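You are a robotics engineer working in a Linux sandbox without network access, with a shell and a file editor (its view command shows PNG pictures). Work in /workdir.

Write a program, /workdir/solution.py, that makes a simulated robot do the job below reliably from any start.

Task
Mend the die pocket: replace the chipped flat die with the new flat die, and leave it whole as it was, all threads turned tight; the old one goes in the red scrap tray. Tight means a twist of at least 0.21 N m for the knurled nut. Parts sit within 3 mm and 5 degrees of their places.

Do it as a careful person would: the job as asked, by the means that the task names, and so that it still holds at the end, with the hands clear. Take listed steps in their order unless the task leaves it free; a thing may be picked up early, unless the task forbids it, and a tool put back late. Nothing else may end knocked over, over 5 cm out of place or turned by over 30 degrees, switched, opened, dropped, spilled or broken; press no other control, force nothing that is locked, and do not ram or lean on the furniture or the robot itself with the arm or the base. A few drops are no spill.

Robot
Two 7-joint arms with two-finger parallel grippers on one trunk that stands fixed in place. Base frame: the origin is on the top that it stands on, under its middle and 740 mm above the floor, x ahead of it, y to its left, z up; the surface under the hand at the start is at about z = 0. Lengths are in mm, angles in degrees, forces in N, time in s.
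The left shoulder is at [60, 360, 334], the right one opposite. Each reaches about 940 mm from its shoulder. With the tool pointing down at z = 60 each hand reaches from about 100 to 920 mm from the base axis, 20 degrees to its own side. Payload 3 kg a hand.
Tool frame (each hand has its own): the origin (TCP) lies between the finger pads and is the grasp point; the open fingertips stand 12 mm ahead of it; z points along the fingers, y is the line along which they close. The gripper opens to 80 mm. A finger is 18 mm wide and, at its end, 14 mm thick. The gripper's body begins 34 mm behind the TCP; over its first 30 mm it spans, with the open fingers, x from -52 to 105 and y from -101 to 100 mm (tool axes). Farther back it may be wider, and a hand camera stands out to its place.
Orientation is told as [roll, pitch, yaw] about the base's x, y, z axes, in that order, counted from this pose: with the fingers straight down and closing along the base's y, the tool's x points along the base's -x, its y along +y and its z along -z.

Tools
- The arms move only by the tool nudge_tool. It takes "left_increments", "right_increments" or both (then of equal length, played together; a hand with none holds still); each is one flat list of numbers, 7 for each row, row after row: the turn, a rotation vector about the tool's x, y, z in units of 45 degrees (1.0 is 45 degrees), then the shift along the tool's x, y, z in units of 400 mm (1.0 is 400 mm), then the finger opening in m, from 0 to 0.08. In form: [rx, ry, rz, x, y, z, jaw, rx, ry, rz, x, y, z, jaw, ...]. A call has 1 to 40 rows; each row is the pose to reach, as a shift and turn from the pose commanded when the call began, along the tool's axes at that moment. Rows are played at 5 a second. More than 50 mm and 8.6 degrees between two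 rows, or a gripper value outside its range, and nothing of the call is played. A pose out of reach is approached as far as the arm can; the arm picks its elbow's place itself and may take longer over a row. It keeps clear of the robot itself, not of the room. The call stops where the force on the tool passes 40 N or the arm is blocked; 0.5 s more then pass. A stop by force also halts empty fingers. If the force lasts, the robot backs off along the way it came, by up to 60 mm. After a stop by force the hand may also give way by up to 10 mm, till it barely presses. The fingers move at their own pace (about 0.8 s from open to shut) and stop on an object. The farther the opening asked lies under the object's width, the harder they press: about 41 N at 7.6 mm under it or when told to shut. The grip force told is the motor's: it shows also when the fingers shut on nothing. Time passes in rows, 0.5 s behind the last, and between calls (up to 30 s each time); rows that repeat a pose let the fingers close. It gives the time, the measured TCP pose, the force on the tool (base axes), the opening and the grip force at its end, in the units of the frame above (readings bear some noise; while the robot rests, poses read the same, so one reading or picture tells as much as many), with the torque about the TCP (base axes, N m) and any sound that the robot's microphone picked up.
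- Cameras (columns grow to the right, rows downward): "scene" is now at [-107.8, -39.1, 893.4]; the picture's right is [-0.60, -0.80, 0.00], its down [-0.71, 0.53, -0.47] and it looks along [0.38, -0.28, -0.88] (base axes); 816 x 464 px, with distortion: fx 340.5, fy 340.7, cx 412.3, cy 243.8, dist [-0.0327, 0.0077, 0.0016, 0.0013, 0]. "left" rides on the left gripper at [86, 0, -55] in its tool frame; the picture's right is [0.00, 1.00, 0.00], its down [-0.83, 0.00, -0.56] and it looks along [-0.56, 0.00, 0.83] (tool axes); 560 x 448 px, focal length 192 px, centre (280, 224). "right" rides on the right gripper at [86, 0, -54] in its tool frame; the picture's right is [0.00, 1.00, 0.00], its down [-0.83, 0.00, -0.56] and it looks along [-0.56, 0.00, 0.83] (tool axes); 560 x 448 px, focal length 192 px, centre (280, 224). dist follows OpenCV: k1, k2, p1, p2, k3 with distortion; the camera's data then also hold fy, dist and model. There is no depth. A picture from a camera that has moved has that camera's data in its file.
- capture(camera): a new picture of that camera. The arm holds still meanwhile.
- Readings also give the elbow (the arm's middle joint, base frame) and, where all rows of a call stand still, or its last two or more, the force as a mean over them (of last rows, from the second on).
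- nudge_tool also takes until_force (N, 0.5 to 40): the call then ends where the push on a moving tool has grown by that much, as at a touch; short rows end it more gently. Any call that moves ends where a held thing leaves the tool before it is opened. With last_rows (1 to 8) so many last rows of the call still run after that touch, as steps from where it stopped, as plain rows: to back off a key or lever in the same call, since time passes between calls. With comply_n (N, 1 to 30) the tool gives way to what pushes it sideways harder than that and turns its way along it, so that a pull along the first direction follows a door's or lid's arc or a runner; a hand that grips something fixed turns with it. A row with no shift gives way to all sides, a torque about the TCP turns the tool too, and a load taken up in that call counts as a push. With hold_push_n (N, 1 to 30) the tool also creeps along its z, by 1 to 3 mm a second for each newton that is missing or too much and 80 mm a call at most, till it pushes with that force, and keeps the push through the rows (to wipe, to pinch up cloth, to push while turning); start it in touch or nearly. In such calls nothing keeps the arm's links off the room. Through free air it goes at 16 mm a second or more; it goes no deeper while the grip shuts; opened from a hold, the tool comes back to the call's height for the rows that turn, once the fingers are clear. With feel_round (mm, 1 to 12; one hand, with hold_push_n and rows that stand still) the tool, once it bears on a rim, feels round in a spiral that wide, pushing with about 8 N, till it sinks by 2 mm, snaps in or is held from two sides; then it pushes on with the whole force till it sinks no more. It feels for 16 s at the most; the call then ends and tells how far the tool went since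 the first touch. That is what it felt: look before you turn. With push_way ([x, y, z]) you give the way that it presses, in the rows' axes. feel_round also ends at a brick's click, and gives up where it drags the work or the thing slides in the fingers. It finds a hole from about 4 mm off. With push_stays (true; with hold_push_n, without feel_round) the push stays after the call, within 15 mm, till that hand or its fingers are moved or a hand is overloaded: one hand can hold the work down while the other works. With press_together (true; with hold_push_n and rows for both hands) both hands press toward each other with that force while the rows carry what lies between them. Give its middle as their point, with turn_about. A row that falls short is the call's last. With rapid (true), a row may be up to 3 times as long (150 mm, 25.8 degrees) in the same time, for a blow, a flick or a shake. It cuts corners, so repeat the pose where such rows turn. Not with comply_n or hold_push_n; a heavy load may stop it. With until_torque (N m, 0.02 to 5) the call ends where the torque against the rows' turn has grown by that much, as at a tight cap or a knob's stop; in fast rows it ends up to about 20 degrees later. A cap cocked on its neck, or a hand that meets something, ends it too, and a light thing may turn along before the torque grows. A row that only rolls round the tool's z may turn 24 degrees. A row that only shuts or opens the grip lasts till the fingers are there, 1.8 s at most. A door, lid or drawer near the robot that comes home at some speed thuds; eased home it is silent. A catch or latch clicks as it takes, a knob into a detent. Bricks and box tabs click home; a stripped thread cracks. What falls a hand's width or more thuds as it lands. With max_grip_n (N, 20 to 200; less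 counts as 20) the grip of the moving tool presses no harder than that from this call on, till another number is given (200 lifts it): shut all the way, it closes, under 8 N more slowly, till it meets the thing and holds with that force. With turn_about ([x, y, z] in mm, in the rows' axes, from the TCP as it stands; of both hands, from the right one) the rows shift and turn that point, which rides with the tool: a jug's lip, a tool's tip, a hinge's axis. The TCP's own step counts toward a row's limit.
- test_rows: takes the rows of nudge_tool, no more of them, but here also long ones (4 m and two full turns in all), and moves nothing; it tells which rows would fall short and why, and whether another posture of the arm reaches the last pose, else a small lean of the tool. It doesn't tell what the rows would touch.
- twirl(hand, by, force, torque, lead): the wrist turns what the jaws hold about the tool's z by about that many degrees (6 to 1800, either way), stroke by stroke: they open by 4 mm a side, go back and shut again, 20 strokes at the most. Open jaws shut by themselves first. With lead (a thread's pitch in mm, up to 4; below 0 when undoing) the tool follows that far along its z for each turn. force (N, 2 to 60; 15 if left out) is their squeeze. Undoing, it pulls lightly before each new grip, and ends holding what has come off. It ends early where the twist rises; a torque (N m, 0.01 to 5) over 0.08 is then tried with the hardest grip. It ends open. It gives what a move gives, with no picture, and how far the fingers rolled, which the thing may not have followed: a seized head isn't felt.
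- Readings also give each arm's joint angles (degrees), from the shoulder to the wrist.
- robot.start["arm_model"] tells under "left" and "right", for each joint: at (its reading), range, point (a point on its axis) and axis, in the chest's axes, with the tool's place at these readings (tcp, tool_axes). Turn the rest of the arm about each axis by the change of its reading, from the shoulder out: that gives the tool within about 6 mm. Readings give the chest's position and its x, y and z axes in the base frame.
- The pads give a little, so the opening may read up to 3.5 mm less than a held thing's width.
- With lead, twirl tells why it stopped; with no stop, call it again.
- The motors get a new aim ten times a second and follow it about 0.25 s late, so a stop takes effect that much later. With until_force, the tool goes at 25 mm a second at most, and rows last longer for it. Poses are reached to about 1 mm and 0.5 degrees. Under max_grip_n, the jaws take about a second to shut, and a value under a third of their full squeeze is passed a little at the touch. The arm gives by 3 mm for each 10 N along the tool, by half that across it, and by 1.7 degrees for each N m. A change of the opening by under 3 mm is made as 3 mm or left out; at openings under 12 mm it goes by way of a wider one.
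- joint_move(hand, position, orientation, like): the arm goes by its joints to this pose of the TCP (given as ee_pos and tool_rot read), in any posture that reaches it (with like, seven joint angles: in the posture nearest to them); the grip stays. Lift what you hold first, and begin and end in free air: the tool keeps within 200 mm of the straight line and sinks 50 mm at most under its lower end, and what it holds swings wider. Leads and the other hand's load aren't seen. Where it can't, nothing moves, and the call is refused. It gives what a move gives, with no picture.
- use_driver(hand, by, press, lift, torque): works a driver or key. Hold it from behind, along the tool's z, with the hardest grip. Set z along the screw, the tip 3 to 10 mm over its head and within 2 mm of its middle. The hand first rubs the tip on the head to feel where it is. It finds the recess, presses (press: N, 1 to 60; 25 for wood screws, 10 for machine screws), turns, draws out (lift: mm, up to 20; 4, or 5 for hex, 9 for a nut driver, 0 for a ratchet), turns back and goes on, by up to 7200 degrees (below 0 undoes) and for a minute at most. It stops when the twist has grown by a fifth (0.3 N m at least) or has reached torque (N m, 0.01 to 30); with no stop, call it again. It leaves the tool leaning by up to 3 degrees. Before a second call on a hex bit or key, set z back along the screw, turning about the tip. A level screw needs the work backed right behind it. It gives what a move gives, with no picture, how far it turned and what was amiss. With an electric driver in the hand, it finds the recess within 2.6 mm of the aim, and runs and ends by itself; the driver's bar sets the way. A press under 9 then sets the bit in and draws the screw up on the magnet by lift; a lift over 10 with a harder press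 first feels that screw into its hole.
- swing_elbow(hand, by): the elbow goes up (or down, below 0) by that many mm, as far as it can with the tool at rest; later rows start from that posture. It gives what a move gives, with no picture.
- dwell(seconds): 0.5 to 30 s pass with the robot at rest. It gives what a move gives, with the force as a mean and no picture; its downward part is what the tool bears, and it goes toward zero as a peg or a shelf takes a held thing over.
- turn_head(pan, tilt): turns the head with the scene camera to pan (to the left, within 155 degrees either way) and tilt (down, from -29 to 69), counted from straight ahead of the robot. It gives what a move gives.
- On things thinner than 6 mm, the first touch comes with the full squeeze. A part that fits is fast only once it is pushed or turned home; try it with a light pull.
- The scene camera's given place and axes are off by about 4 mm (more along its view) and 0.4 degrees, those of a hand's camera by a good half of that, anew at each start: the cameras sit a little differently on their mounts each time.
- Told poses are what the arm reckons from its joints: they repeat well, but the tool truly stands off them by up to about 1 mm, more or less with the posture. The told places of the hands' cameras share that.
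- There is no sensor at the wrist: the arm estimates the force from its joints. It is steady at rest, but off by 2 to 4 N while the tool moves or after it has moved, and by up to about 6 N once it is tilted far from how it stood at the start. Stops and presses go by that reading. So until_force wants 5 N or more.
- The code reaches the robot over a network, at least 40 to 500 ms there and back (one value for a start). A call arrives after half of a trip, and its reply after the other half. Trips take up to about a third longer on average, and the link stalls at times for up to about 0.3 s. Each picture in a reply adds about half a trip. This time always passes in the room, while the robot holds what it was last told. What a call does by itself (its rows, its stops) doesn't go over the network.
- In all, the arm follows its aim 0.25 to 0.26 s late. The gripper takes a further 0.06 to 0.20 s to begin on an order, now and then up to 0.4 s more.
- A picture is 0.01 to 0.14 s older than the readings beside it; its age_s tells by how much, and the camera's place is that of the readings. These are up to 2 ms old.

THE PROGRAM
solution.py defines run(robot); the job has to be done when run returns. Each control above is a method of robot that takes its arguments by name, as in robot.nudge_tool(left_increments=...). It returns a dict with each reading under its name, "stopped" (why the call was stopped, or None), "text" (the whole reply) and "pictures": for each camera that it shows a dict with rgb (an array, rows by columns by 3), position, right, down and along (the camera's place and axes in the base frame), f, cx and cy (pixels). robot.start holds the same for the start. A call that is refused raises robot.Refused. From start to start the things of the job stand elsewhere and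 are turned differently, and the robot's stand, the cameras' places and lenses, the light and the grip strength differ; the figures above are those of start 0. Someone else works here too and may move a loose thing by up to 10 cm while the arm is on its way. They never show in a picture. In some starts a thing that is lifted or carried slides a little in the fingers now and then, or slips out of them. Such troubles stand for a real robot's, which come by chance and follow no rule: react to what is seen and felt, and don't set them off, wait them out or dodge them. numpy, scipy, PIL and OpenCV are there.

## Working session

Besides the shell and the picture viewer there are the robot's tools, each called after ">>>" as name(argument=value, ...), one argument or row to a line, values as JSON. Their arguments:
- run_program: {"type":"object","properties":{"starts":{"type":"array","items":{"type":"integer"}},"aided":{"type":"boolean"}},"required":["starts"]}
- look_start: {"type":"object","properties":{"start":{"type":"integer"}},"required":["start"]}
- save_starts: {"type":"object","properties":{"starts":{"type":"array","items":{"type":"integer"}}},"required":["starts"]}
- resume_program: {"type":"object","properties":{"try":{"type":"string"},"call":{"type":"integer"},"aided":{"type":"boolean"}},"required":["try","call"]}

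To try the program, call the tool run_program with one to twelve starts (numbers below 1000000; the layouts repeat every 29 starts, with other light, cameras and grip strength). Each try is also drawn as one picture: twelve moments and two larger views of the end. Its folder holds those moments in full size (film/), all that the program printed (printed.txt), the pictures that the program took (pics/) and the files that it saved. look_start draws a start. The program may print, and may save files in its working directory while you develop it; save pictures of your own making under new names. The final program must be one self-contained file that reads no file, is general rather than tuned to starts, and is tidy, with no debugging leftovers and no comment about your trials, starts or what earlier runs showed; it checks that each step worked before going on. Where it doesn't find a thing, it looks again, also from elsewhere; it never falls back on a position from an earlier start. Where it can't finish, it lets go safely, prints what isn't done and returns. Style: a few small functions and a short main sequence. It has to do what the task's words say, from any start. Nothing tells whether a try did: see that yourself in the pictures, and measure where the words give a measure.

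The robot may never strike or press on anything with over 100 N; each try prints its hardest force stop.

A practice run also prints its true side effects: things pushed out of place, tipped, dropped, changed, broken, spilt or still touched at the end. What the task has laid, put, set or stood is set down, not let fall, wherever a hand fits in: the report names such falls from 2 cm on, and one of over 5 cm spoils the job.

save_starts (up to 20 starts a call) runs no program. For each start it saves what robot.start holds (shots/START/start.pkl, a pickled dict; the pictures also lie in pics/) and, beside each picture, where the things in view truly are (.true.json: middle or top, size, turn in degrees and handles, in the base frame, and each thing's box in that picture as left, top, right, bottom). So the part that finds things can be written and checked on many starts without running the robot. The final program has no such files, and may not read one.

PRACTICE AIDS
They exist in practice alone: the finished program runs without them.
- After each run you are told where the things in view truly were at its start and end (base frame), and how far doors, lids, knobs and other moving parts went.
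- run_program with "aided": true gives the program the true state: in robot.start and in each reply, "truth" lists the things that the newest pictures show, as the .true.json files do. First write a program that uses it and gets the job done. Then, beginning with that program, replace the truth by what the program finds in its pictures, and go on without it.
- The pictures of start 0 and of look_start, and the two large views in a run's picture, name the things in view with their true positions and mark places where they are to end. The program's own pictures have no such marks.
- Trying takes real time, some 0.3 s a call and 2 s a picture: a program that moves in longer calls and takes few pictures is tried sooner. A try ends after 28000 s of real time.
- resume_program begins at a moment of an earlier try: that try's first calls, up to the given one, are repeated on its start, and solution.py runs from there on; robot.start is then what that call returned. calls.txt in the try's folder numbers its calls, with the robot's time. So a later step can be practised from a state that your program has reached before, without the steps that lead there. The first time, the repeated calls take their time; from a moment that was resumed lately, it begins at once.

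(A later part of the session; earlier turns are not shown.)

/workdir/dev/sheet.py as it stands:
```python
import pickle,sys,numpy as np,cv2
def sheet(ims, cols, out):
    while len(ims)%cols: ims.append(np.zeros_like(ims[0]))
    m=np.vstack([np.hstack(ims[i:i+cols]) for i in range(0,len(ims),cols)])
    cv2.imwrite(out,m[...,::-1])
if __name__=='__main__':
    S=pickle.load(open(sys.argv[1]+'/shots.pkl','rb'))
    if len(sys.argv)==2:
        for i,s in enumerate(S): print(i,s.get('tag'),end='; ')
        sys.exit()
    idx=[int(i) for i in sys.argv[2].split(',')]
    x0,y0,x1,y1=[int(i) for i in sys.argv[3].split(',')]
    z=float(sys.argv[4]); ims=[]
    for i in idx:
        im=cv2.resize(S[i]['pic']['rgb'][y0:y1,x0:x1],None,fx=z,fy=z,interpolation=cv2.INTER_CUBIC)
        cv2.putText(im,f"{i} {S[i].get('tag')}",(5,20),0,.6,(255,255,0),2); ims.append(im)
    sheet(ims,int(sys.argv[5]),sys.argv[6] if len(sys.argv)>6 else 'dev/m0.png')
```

View /workdir/dev/m0.png

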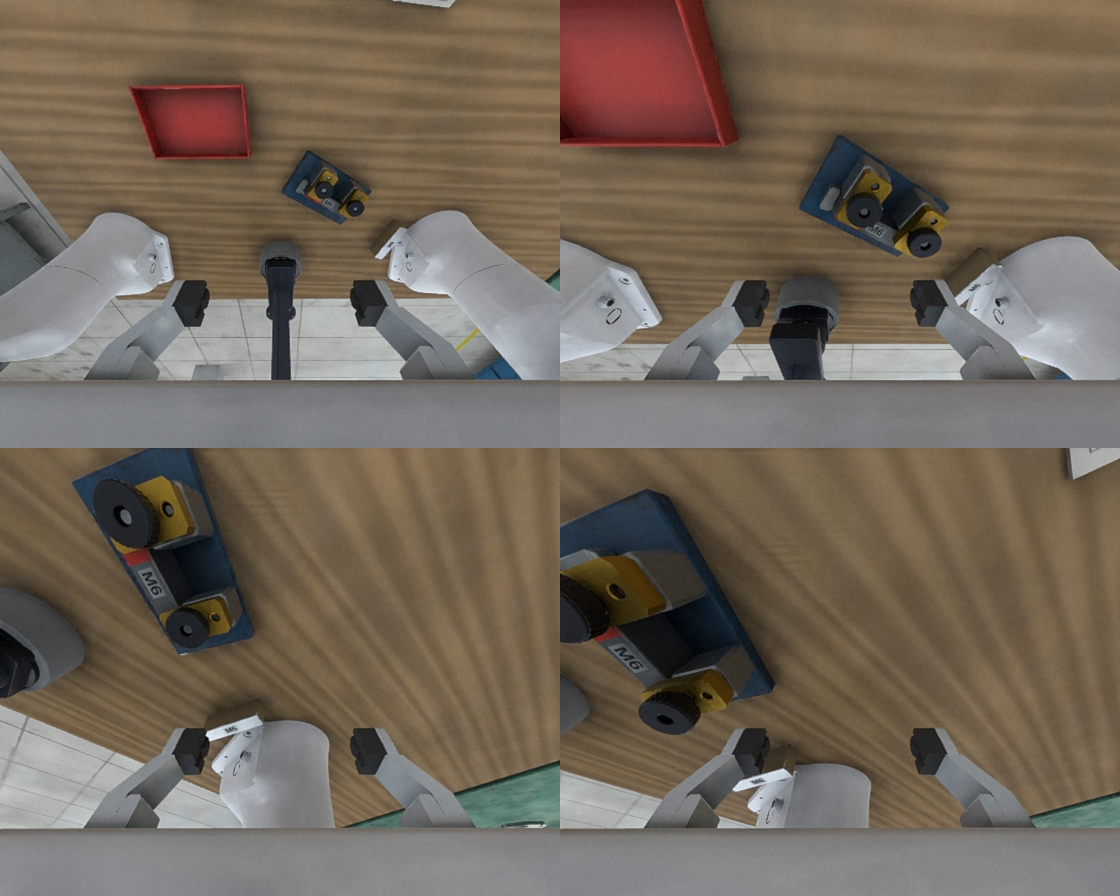

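```bash
cd /workdir && python - <<'E'
import json,glob,numpy as np
for s in range(29):
    T={}
    for c in ('scene','left','right'):
        for t in json.load(open(f'shots/{s}/pics/000_{c}.true.json'))['things']:
            if t['name']=='leaflet' and np.hypot(*t['centre'][:2])>750: continue
            T.setdefault(t['name'],t)
    f=lambda n:(str([int(v) for v in T[n]['centre'][:2]])+' %4d'%T[n]['yaw']).ljust(18) if n in T else '-'.ljust(18)
    p=np.array(T['die pocket']['centre'][:2]); d=np.array(T['flat die']['centre'][:2]) if 'flat die' in T else np.zeros(2)
    print('%2d'%s,'P',f('die pocket'),'D',f('flat die'),'T',f('scrap tray'),'L',f('leaflet'),'|P-D|%4d'%np.linalg.norm(p-d),'rL(P)%4d rR(P)%4d rL(D)%4d rR(D)%4d'%tuple(np.linalg.norm(q-b) for q in (p,d) for b in ([60,360],[60,-360])))
E
python dev/sheet.py runs/008_start2; echo; python dev/sheet.py runs/007_start2; echo; python dev/sheet.py runs/009_start2; echo; python dev/sheet.py runs/010_start2
```

```text
 0 P [224, -115] -142   D [226, -327]  -12   T [400, 80]  -90     L [642, -68]  -95    |P-D| 212 rL(P) 502 rR(P) 294 rL(D) 706 rR(D) 169
 1 P [317, -166]  -62   D [178, -145]  -66   T [350, 80]  -90     L [551, -181]  -97   |P-D| 140 rL(P) 585 rR(P) 322 rL(D) 518 rR(D) 245
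 2 P [318, -126]  -40   D [320, -303]  129   T [400, 130]  -90    L [631, -172]  -94   |P-D| 177 rL(P) 550 rR(P) 348 rL(D) 712 rR(D) 266
 3 P [356, -151]  -38   D [150, -94]   87    T [350, 130]  -90    L [561, -67]  -91    |P-D| 213 rL(P) 590 rR(P) 362 rL(D) 462 rR(D) 280
 4 P [167, -51] -137    D [159, -226]  -85   T [350, 180]  -90    L [533, -59]  -86    |P-D| 175 rL(P) 424 rR(P) 327 rL(D) 594 rR(D) 166
 5 P [330, -93]  132    D [264, 75]  102     T -                  L -                  |P-D| 180 rL(P) 527 rR(P) 379 rL(D) 350 rR(D) 480
 6 P [317, -73]  -40    D [448, -219] -180   T [400, 180]  -90    L [588, 39]  -96     |P-D| 196 rL(P) 503 rR(P) 385 rL(D) 696 rR(D) 412
 7 P [266, -118] -128   D [66, -168]  118    T [300, 130]  -90    L [552, -33]  -89    |P-D| 206 rL(P) 520 rR(P) 317 rL(D) 528 rR(D) 192
 8 P [237, -116] -106   D [448, -421]  -17   T [400, 80]  -90     L [643, -174]  -92   |P-D| 370 rL(P) 507 rR(P) 301 rL(D) 872 rR(D) 392
 9 P [97, -150]  -72    D [409, -42]  -10    T -                  L [622, -110]  -94   |P-D| 330 rL(P) 511 rR(P) 213 rL(D) 532 rR(D) 472
10 P [315, -106]  -98   D [262, -339]    5   T [400, 80]  -90     L [536, -263]  -91   |P-D| 238 rL(P) 531 rR(P) 359 rL(D) 727 rR(D) 203
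11 P [302, -134]  -75   D [146, -248] -171   T [400, 180]  -90    L [600, -98]  -92    |P-D| 193 rL(P) 550 rR(P) 331 rL(D) 614 rR(D) 141
12 P [276, -86] -161    D [102, -171]  158   T [350, 130]  -90    L [538, -48]  -93    |P-D| 193 rL(P) 495 rR(P) 348 rL(D) 532 rR(D) 193
13 P [308, -77]  -54    D [116, -179] -119   T [350, 130]  -90    L [555, -189]  -78   |P-D| 217 rL(P) 502 rR(P) 376 rL(D) 541 rR(D) 189
14 P [276, 0] -138      D [187, -292]  127   T [400, 180]  -90    L [591, 64]  -98     |P-D| 305 rL(P) 419 rR(P) 419 rL(D) 664 rR(D) 144
15 P [314, -75] -115    D [166, -71]  -87    T [350, 180]  -90    L [540, -154]  -85   |P-D| 148 rL(P) 503 rR(P) 381 rL(D) 443 rR(D) 307
16 P [279, -132]  -47   D [337, -326]   89   T [330, 52]  -11     L [634, -157]  -91   |P-D| 202 rL(P) 538 rR(P) 316 rL(D) 739 rR(D) 279
17 P [466, -286]  -82   D [237, -194]    2   T [278, -46] -138    L [647, -124]  -91   |P-D| 246 rL(P) 762 rR(P) 412 rL(D) 581 rR(D) 242
18 P [222, 3] -103      D [80, -178]    2    T [400, 180]  -90    L [661, -83]  -91    |P-D| 230 rL(P) 392 rR(P) 397 rL(D) 538 rR(D) 183
19 P [438, -118] -147   D [287, -205] -156   T [400, 130]  -90    L [644, -44]  -89    |P-D| 174 rL(P) 609 rR(P) 448 rL(D) 608 rR(D) 274
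20 P [192, -110] -123   D [369, -200]  -81   T [400, 80]  -90     L [572, -240]  -80   |P-D| 198 rL(P) 488 rR(P) 282 rL(D) 639 rR(D) 347
21 P [200, -127] -112   D [336, -127]  -25   T [400, 180]  -90    L [609, -98] -103    |P-D| 136 rL(P) 506 rR(P) 271 rL(D) 559 rR(D) 361
22 P [215, -186]  -95   D [324, -475]  -77   T [400, 80]  -90     L [571, -137]  -91   |P-D| 308 rL(P) 567 rR(P) 233 rL(D) 875 rR(D) 287
23 P [392, -119] -157   D [142, -6] -136     T [400, 180]  -90    L [619, -182]  -97   |P-D| 274 rL(P) 582 rR(P) 410 rL(D) 375 rR(D) 363
24 P [89, -133]  -95    D [333, -121] -157   T [350, 130]  -90    L [548, -12]  -96    |P-D| 244 rL(P) 493 rR(P) 228 rL(D) 553 rR(D) 362
25 P [287, -99]  -61    D [364, -335]  106   T [350, 130]  -90    L [550, -44]  -94    |P-D| 248 rL(P) 512 rR(P) 345 rL(D) 758 rR(D) 305
26 P [209, -135]  -91   D [382, -118]  -38   T [400, 180]  -90    L [571, -144]  -85   |P-D| 173 rL(P) 516 rR(P) 269 rL(D) 576 rR(D) 402
27 P [323, -301] -137   D [152, -181]  -69   T [350, 80]  -90     L [558, -117]  -95   |P-D| 208 rL(P) 711 rR(P) 269 rL(D) 548 rR(D) 201
28 P [181, -90] -121    D [65, -240]  -20    T [300, 130]  -90    L [543, -13]  -95    |P-D| 189 rL(P) 465 rR(P) 295 rL(D) 600 rR(D) 120
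0 no nuts; 1 no nuts; 2 no nuts; 3 no nuts; 4 clamp at; 5 clamp shut; 6 clamp up; 7 clamp parked; 8 clamp parked; 9 clamp at; 10 clamp shut; 11 clamp up; 12 clamp parked; 13 clamp parked; 14 no clamps; 15 no clamps; 16 no clamps; 17 die at; 18 die shut; 19 die up; 20 die up; 21 die in tray; 22 die in tray; 23 bare; 24 bare; 25 bare; 26 bare; 27 bare; 28 bare; 29 bare; 30 new; 31 new; 32 new; 33 new; 34 new; 
0 tw; 1 tw; 2 tw; 3 tw; 4 tw; 5 tw; 6 tw; 7 nut up; 8 nut low; 9 nut parked; 10 nut parked; 11 tw; 12 tw; 13 tw; 14 tw; 15 tw; 16 tw; 17 tw; 18 nut up; 19 nut low; 20 nut parked; 21 nut parked; 
0 new shut; 1 new up; 2 new over; 3 new over; 4 new in; 5 new in; 6 clamp; 7 clamp shut; 8 clamp over; 9 clamp in; 10 clamp in; 11 clamp; 12 clamp shut; 13 clamp over; 14 clamp in; 15 clamp in; 16 nut shut; 17 nut over; 18 nut on; 19 tw; 20 tw; 21 tw; 22 tw; 23 tw; 24 tw; 
0 new shut; 1 new up; 2 new over; 3 new over; 4 new in; 5 new in; 6 clamp; 7 clamp shut; 8 clamp over; 9 clamp in; 10 clamp in; 11 clamp; 12 clamp shut; 13 clamp over; 14 clamp in; 15 clamp in; 16 nut shut; 17 nut over; 18 nut on; 19 tw; 20 tw; 21 tw; 22 tw; 23 tw; 24 tw; 
```

```bash
cd /workdir && python dev/sheet.py runs/008_start2 0,1,2,3,14,15,16,23,24,25,26,27 0,0,560,448 0.8 4 dev/m0.png; python dev/sheet.py runs/008_start2 4,5,6,7,8,17,18,19,30,31,32,33 0,0,560,448 0.8 4 dev/m1.png
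```

```text
(no output)
```

View /workdir/dev/m0.png

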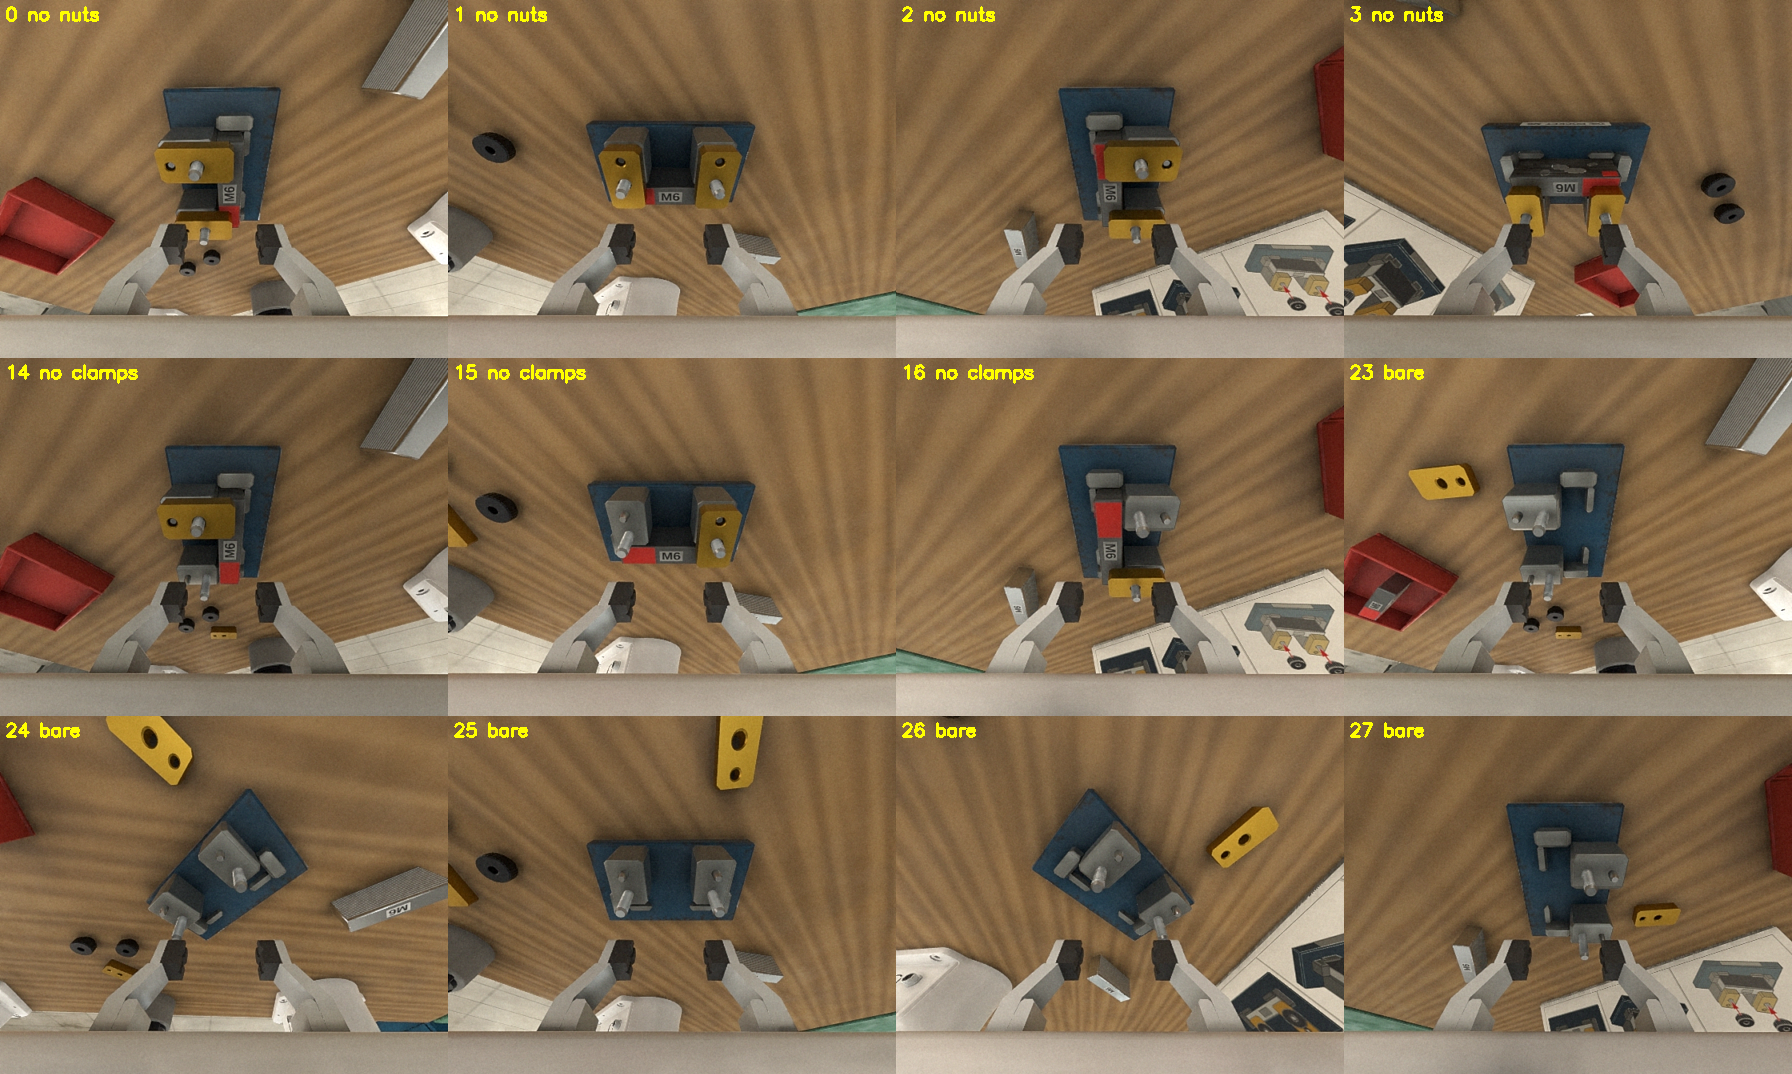

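View /workdir/dev/m1.png

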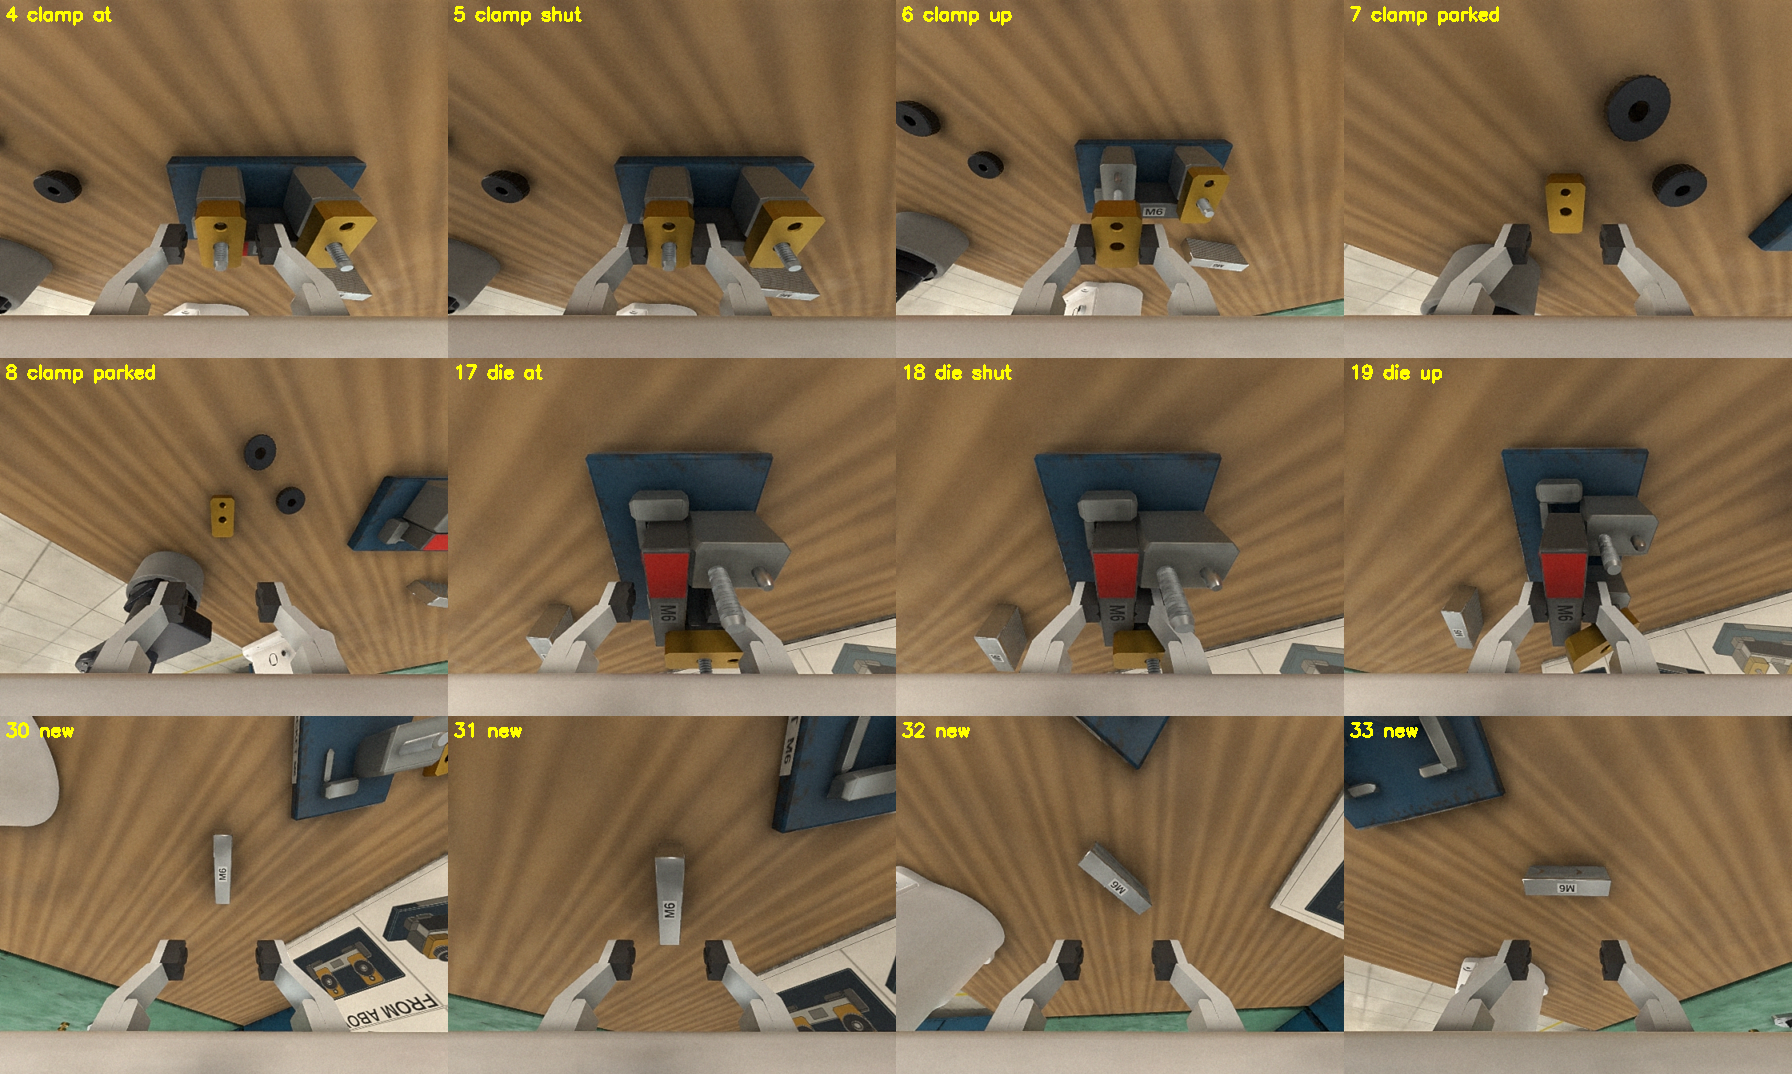

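```bash
cd /workdir && python dev/sheet.py runs/008_start2 23,25,27,28,29,17 160,80,400,310 2.6 3 dev/m0.png; python dev/sheet.py runs/010_start2 1,2,3,4,6,8,9,16,17,18,19,24 170,150,390,400 1.9 4 dev/m1.png
```

```text
(no output)
```

View /workdir/dev/m0.png

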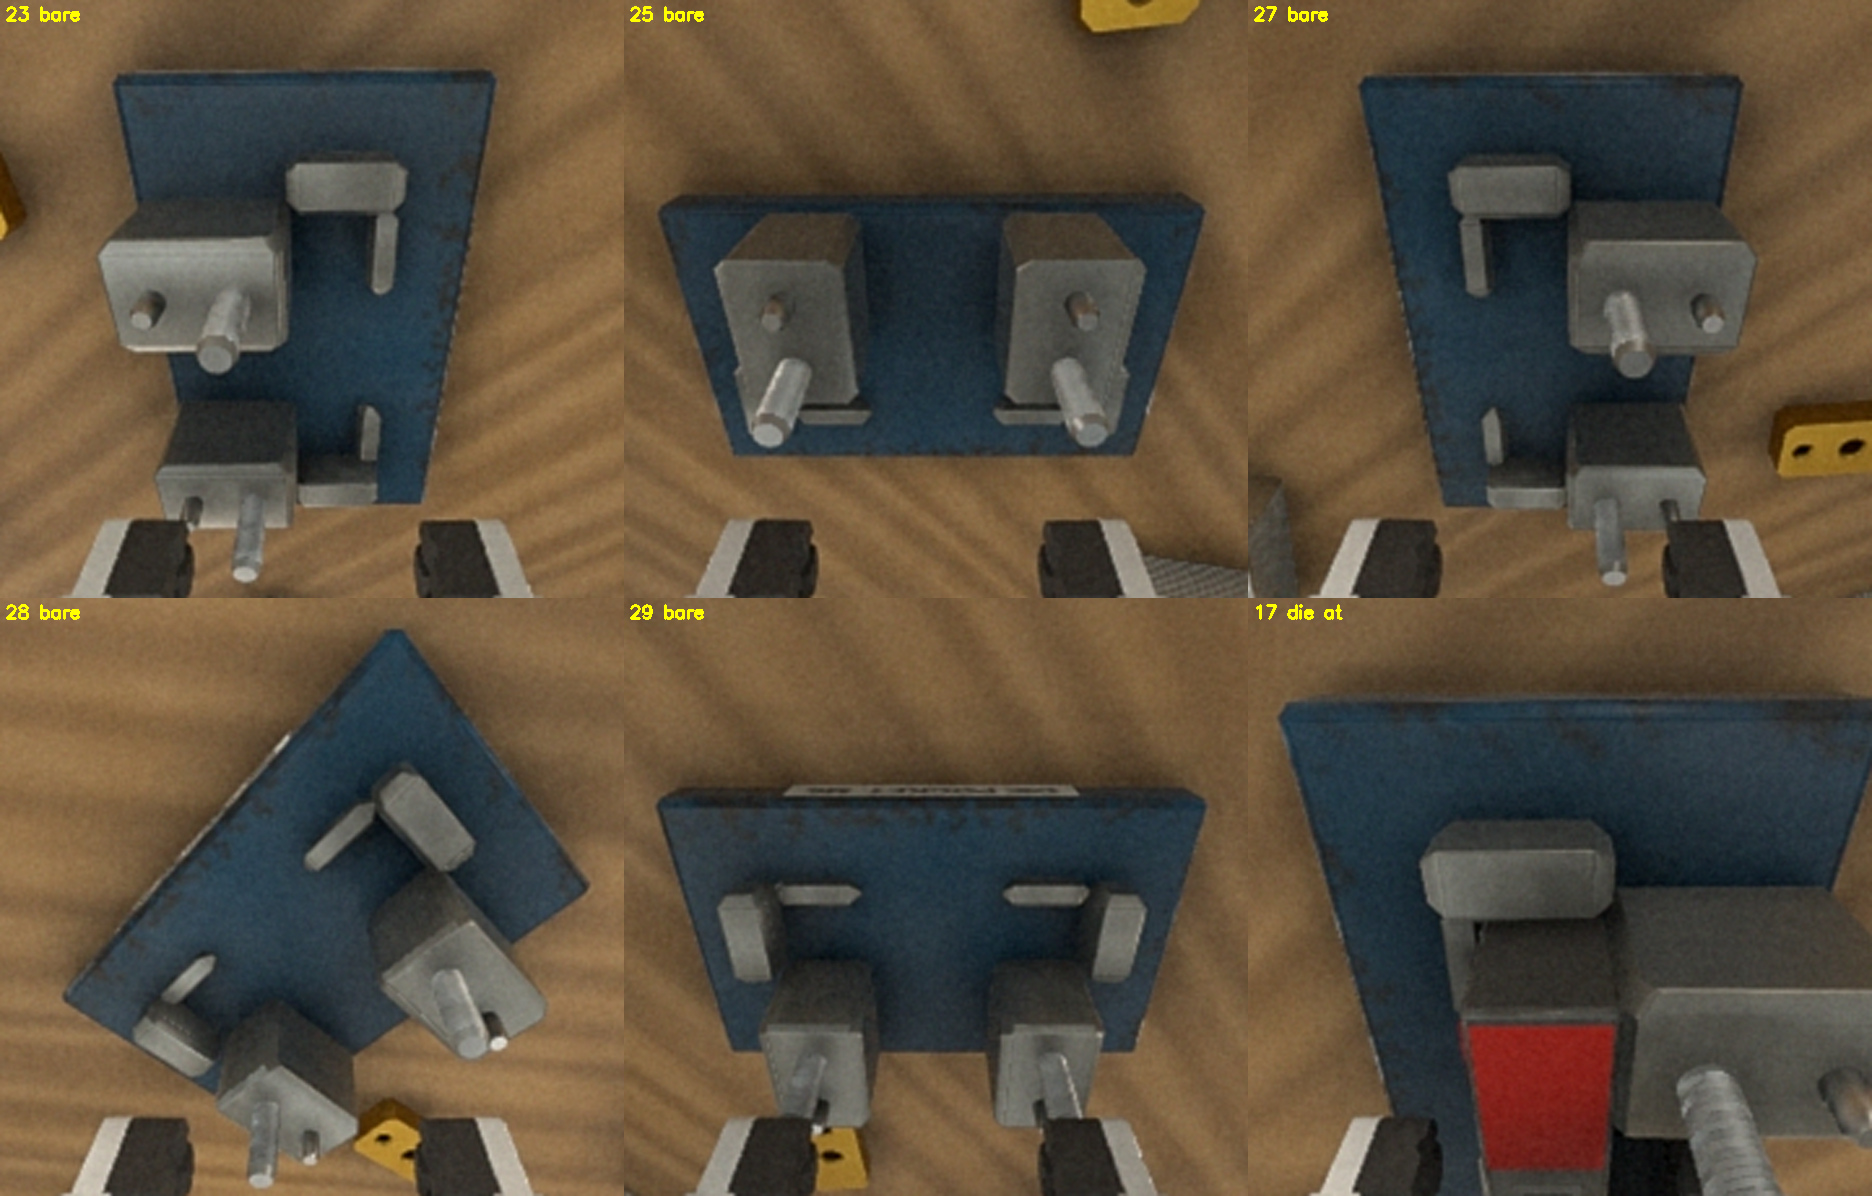

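View /workdir/dev/m1.png

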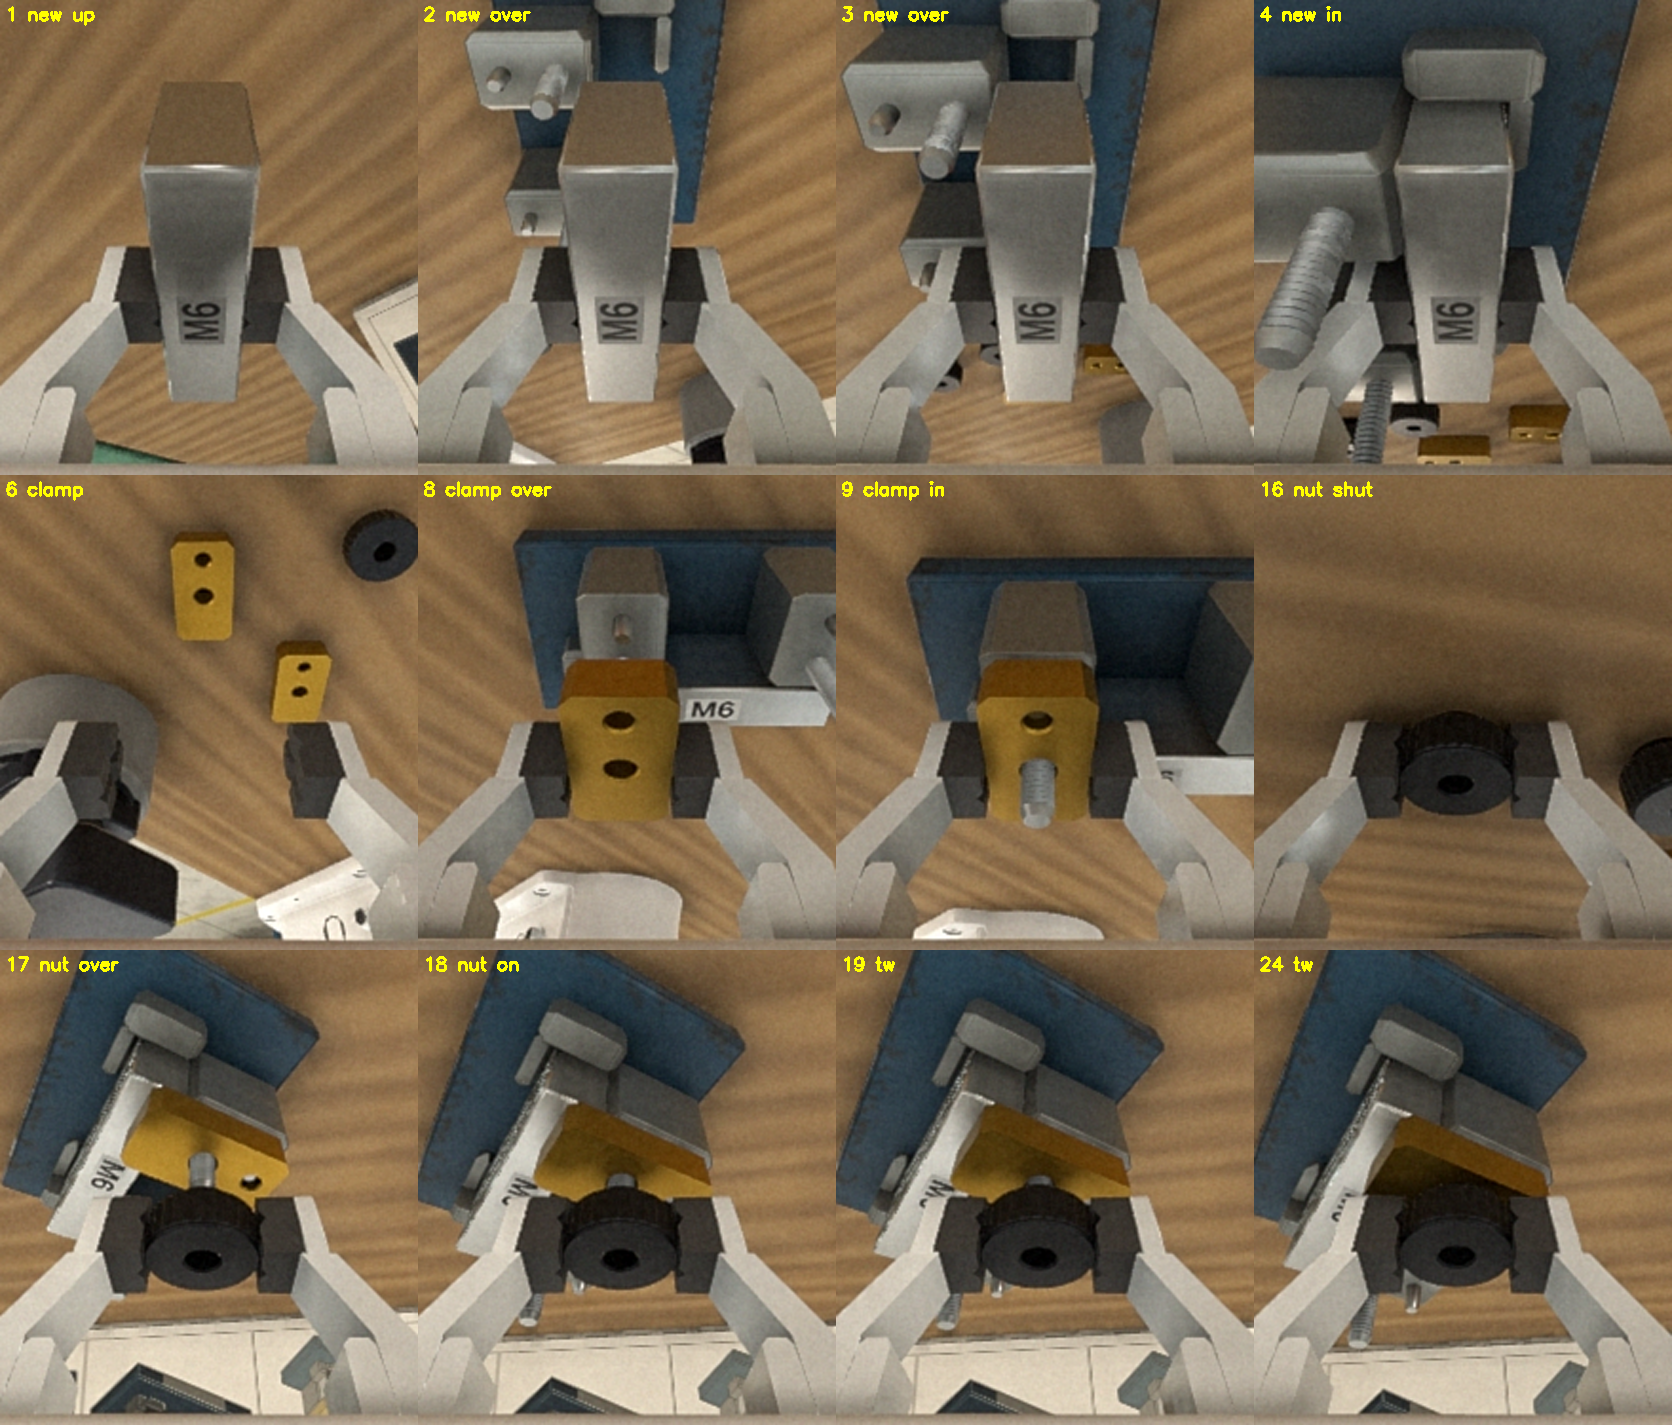

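```bash
mkdir -p /workdir/dev && cd /workdir && cat > dev/vis0.py <<'E'
import numpy as np, cv2
from scipy.optimize import least_squares
from scipy.spatial.transform import Rotation as Rot

def frame(p=(0,0,0), yaw=0., pitch=0.):
    T = np.eye(4); T[:3,:3] = Rot.from_euler('ZY',[yaw,pitch],degrees=True).as_matrix(); T[:3,3]=p; return T
def moved(T, pts): return np.asarray(pts,float) @ T[:3,:3].T + T[:3,3]
def block(x,y,l,w,z0,z1,c=2.):
    a,b=l/2,w/2
    o=[(a,b-c),(a-c,b),(c-a,b),(-a,b-c),(-a,c-b),(c-a,-b),(a-c,-b),(a,c-b)]
    return np.array(o)+[x,y],z0,z1
def disc(x,y,d,z0,z1,n=20):
    t=np.arange(n)*2*np.pi/n
    return np.c_[x+d/2*np.cos(t),y+d/2*np.sin(t)],z0,z1
def edges(prisms, counts=None, step=2.):
    P,D,C=[],[],[]; k=0
    for o,z0,z1 in prisms:
        for z in ({z0,z1} if z0==z1 else (z0,z1)):
            for a,b in zip(o,np.roll(o,-1,0)):
                n=counts[k] if counts else max(1,int(np.linalg.norm(b-a)/step)); k+=1; C.append(n)
                for t in (np.arange(n)+.5)/n:
                    P.append([*(a+t*(b-a)),z]); D.append([*(b-a)/np.linalg.norm(b-a),0])
    return np.array(P),np.array(D),C
def hidden(P, eye, prisms):
    out=np.zeros(len(P),bool)
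    for o,z0,z1 in prisms:
        if z0==z1: continue
        e=np.roll(o,-1,0)-o; n=np.c_[e[:,1],-e[:,0],0*e[:,0]]/np.linalg.norm(e,axis=1)[:,None]
        N=np.vstack([n,[0,0,1],[0,0,-1]]); d=np.r_[(n[:,:2]*o).sum(1),z1,-z0]-.05
        gap=P@N.T-d; rate=(eye-P)@N.T+1e-9
        t=-gap/rate
        out|=np.where(rate<0,t,0).max(1).clip(0)<np.where(rate>0,t,1).min(1)
    return out
class View:
    def __init__(s,pic,gap=80):
        s.pic=pic
        s.T=np.eye(4); s.T[:3]=np.c_[pic['right'],pic['down'],pic['along'],pic['position']]
        u,_,vt=np.linalg.svd(s.T[:3,:3]); s.T[:3,:3]=u@vt
        s.img=cv2.GaussianBlur(np.sqrt(pic['rgb'].astype(np.float32)+10)*16,(0,0),.7)
        s.free=np.ones(pic['rgb'].shape[:2],np.uint8); s.free[388:]=0
        s.free[:3]=0; s.free[:,:3]=0; s.free[:,-3:]=0
        g=gap*.94
        for k in (-1,1): cv2.fillPoly(s.free,[np.int32([(280+k*(g*.78-8),275),(280+k*(g*.78+30),275),(280+k*(g*.9+105),395),(280+k*(g*.9+10),395),(280+k*(g*.78-8),335)])],0)
    def px(s,P,E=np.eye(4)):
        c=moved(np.linalg.inv(s.T@E),P)
        return c[:,:2]/np.maximum(c[:,2:],1)*s.pic['f']+[s.pic['cx']-.5,s.pic['cy']-.5]
def sample(img,uv): return cv2.remap(img,uv[...,0].astype(np.float32),uv[...,1].astype(np.float32),cv2.INTER_LINEAR)
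def match(v,T,prisms,P,D,E,reach):
    eye=moved(np.linalg.inv(T),(v.T@E)[:3,3])
    uv=v.px(moved(T,P),E); t=v.px(moved(T,P+.1*D),E)-uv; n=t[:,::-1]*[1,-1]/np.linalg.norm(t,axis=1)[:,None]
    ok=~hidden(P,eye,prisms)&(sample(v.free,uv[None])[0]>0)
    s=np.arange(-reach-1,reach+1.01,.25)
    line=sample(v.img,uv[:,None]+s[:,None]*n[:,None])
    g=np.linalg.norm(line[:,4:]-line[:,:-4],axis=2); s=s[2:-2]
    peak=(g[:,1:-1]>=g[:,:-2])&(g[:,1:-1]>g[:,2:]); s=s[1:-1]
    w=g[:,1:-1]*peak*np.exp(-.5*(s/reach)**2); k=w.argmax(1)
    r=np.arange(len(k)); wk=g[r[:,None],k[:,None]+np.arange(3)]
    good=ok&(w[r,k]>6)
    g2=cv2.blur(g,(5,1))**2
    return good,uv+(s[k])[:,None]*n,n,np.minimum(w[r,k]/25,1),ok
def twist(q):
    T=np.eye(4); T[:3,:3]=Rot.from_rotvec(q[3:6],degrees=True).as_matrix(); T[:3,3]=q[:3]; return T
def draw(v,T,prisms,E,box,z=3):
    P,D,_=edges(prisms); good,m,n,w,ok=match(v,T,prisms,P,D,E,2)
    x0,y0,x1,y1=box; im=cv2.resize(v.pic['rgb'][y0:y1,x0:x1],None,fx=z,fy=z,interpolation=cv2.INTER_CUBIC)
    for u,g in zip(v.px(moved(T,P),E)[ok],good[ok]):
        cv2.circle(im,tuple(np.int32(((u+.5-[x0,y0])*z-.5)*16)),16,(0,255,0) if g else (255,0,255),-1,cv2.LINE_AA,4)
    return im
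E
cat > dev/fitgeo.py <<'E'
import sys,pickle; sys.path.insert(0,'dev')
from vis0 import *; from sheet import sheet
S=pickle.load(open('runs/008_start2/shots.pkl','rb'))
print({k:v for k,v in S[23]['pic'].items() if k!='rgb'})
for t in S[23]['truth']: print(t)
names='L W H px py pl pw ph sx sy sl sw sh ux uy ud uh iy idd ih lx ly ll lw lh'.split()
g0=np.array([150,92,16,33,22,28,36,50,51,-7,10,24,34,33,15.6,6,74,32,4,58,35,-19,20,4,22.])
def pocket(g):
    d=dict(zip(names,g)); M=[block(0,0,d['L'],d['W'],0,d['H'])]
    for k in (-1,1):
        M+=[block(k*d['px'],d['py'],d['pl'],d['pw'],d['H'],d['ph']),block(k*d['sx'],d['sy'],d['sl'],d['sw'],d['H'],d['sh']),
            disc(k*d['ux'],d['uy'],d['ud'],d['uh']-1,d['uh'],10),disc(k*d['ux'],d['iy'],d['idd'],d['ih']-1,d['ih'],8),block(k*d['lx'],d['ly'],d['ll'],d['lw'],d['H'],d['lh'],1.5)]
    return M
V=[View(S[i]['pic'],S[i]['gap']) for i in range(23,30)]
q=np.r_[318.6,-126,-40,np.zeros(6),g0]
C=edges(pocket(g0))[2]
sig=np.r_[9,9,9,3,3,3,.4,.4,.4,.05,.05,.3,np.ones(len(g0)-3)*4]; q0=q.copy()
for it,reach in enumerate((7,6,5,4,3,3,2,2,2,1.5,1.5)):
    T=frame([*q[:2],0],q[2]); M=pocket(q[9:]); P,D,_=edges(M,C)
    Ms=[match(v,T,M,P,D,twist(q[3:9]),reach) for v in V]
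    def res(q):
        T=frame([*q[:2],0],q[2]); P=moved(T,edges(pocket(q[9:]),C)[0]); E=twist(q[3:9])
        return np.concatenate([((v.px(P[g],E)-m[g])*n[g]).sum(1)*w[g] for v,(g,m,n,w,_) in zip(V,Ms)]+[(q-q0)/(sig if it>1 else np.r_[sig[:9],sig[9:]*0+.05])])
    r=least_squares(res,q,loss='soft_l1' if it<3 else 'cauchy',f_scale=.5,max_nfev=8); q=r.x
    print(reach,np.median(abs(r.fun)).round(2),q[:9].round(2))
print(dict(zip(names,q[9:].round(1).tolist())))
sheet([draw(v,frame([*q[:2],0],q[2]),pocket(q[9:]),twist(q[3:9]),(160,80,400,310),2.6) for v in V[:6]],3,'dev/m0.png')
E
time python dev/fitgeo.py
```

```text
{'position': array([ 384.5, -181.4,  154.4]), 'right': array([-0.6459, -0.7635, -0.0025]), 'down': array([-0.6302,  0.5312,  0.5663]), 'along': array([-0.431 ,  0.3674, -0.8242]), 'f': 192.5, 'cx': 280.0, 'cy': 224.0, 'age_s': 0.043}
{'name': 'die pocket', 'centre': [319.0, -126.0, 37.0], 'size': [150.0, 92.0, 74.0], 'yaw': -40.0, 'tilt': 0, 'foot_top_z': [0.0, 74.0]}
{'name': 'flat die', 'centre': [320.0, -303.0, 17.0], 'size': [90.0, 20.0, 34.0], 'yaw': 129.0, 'tilt': 0, 'foot_top_z': [0.0, 34.0]}
{'name': 'die clamp', 'centre': [130.0, 30.0, 6.0], 'size': [26.0, 50.0, 12.0], 'yaw': -40.0, 'tilt': 0, 'foot_top_z': [0.0, 12.0]}
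{'name': 'die clamp', 'centre': [424.0, -71.0, 6.0], 'size': [26.0, 50.0, 12.0], 'yaw': -35.0, 'tilt': 180, 'foot_top_z': [0.0, 12.0]}
{'name': 'knurled nut', 'centre': [200.0, 60.0, 8.0], 'size': [28.0, 28.0, 16.0], 'yaw': 6.0, 'tilt': 0, 'foot_top_z': [0.0, 16.0]}
{'name': 'knurled nut', 'centre': [201.0, 0.0, 8.0], 'size': [28.0, 28.0, 16.0], 'yaw': 7.0, 'tilt': 0, 'foot_top_z': [0.0, 16.0]}
{'name': 'chipped flat die', 'centre': [400.0, 129.0, 21.0], 'size': [90.0, 20.0, 34.0], 'yaw': -90.0, 'tilt': 0, 'foot_top_z': [4.0, 38.0]}
{'name': 'red scrap tray', 'top': [400.0, 130.0, 4.0], 'size': [148.0, 88.0], 'yaw': -90.0}
{'name': 'scrap tray', 'centre': [400.0, 130.0, 15.0], 'size': [160.0, 100.0, 30.0], 'yaw': -90.0, 'tilt': 0, 'foot_top_z': [0.0, 30.0]}
{'name': 'leaflet', 'centre': [631.0, -172.0, 133.0], 'size': [420.0, 193.0, 265.0], 'yaw': -94.0, 'tilt': 0, 'foot_top_z': [0.0, 265.0]}
7 0.59 [ 3.1939e+02 -1.2622e+02 -3.9930e+01  1.1000e+00  9.2000e-01  2.0400e+00
  1.1000e-01  6.0000e-02  5.0000e-02]
6 0.56 [ 3.1948e+02 -1.2618e+02 -4.0090e+01  1.8400e+00  1.0300e+00  2.8300e+00
  1.3000e-01 -1.8000e-01  1.8000e-01]
5 0.48 [ 3.1950e+02 -1.2618e+02 -4.0000e+01  1.8700e+00 -7.8000e-01  4.6600e+00
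  9.0000e-02 -1.7000e-01  1.0000e-01]
4 0.35 [ 3.1960e+02 -1.2609e+02 -3.9880e+01  1.8600e+00 -2.6700e+00 -1.1780e+01
  1.1000e-01 -7.0000e-02 -1.0000e-02]
3 0.31 [ 3.1956e+02 -1.2616e+02 -3.9920e+01  1.7200e+00 -5.5300e+00  1.2020e+01
  4.0000e-02 -1.0000e-01  1.0000e-02]
3 0.27 [ 3.1954e+02 -1.2617e+02 -3.9940e+01  1.7300e+00 -5.4900e+00  1.2090e+01
  6.0000e-02 -1.1000e-01  2.0000e-02]
2 0.25 [ 3.1954e+02 -1.2617e+02 -3.9960e+01  1.7500e+00 -5.7200e+00  1.2060e+01
  7.0000e-02 -1.2000e-01  3.0000e-02]
2 0.25 [ 3.1953e+02 -1.2617e+02 -3.9960e+01  1.7600e+00 -5.7700e+00  1.2560e+01
  7.0000e-02 -1.2000e-01  3.0000e-02]
2 0.25 [ 3.1954e+02 -1.2617e+02 -3.9960e+01  1.7300e+00 -5.8200e+00  1.2670e+01
  9.0000e-02 -1.1000e-01  4.0000e-02]
1.5 0.24 [ 3.1953e+02 -1.2618e+02 -3.9950e+01  1.7300e+00 -5.8200e+00  1.2680e+01
  9.0000e-02 -1.1000e-01  3.0000e-02]
1.5 0.24 [ 3.1954e+02 -1.2618e+02 -3.9950e+01  1.7400e+00 -5.8000e+00  1.2690e+01
  1.0000e-01 -1.1000e-01  3.0000e-02]
{'L': 150.0, 'W': 92.0, 'H': 2.5, 'px': 33.1, 'py': 24.1, 'pl': 28.1, 'pw': 39.5, 'ph': 37.1, 'sx': 52.9, 'sy': -10.0, 'sl': 10.9, 'sw': 27.5, 'sh': 18.3, 'ux': 33.1, 'uy': 16.1, 'ud': 6.2, 'uh': 63.3, 'iy': 32.0, 'idd': 0.0, 'ih': 48.0, 'lx': 32.7, 'ly': -18.5, 'll': 22.8, 'lw': -0.0, 'lh': 10.4}
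real	0m22.455s
user	0m27.087s
sys	0m0.266s
```

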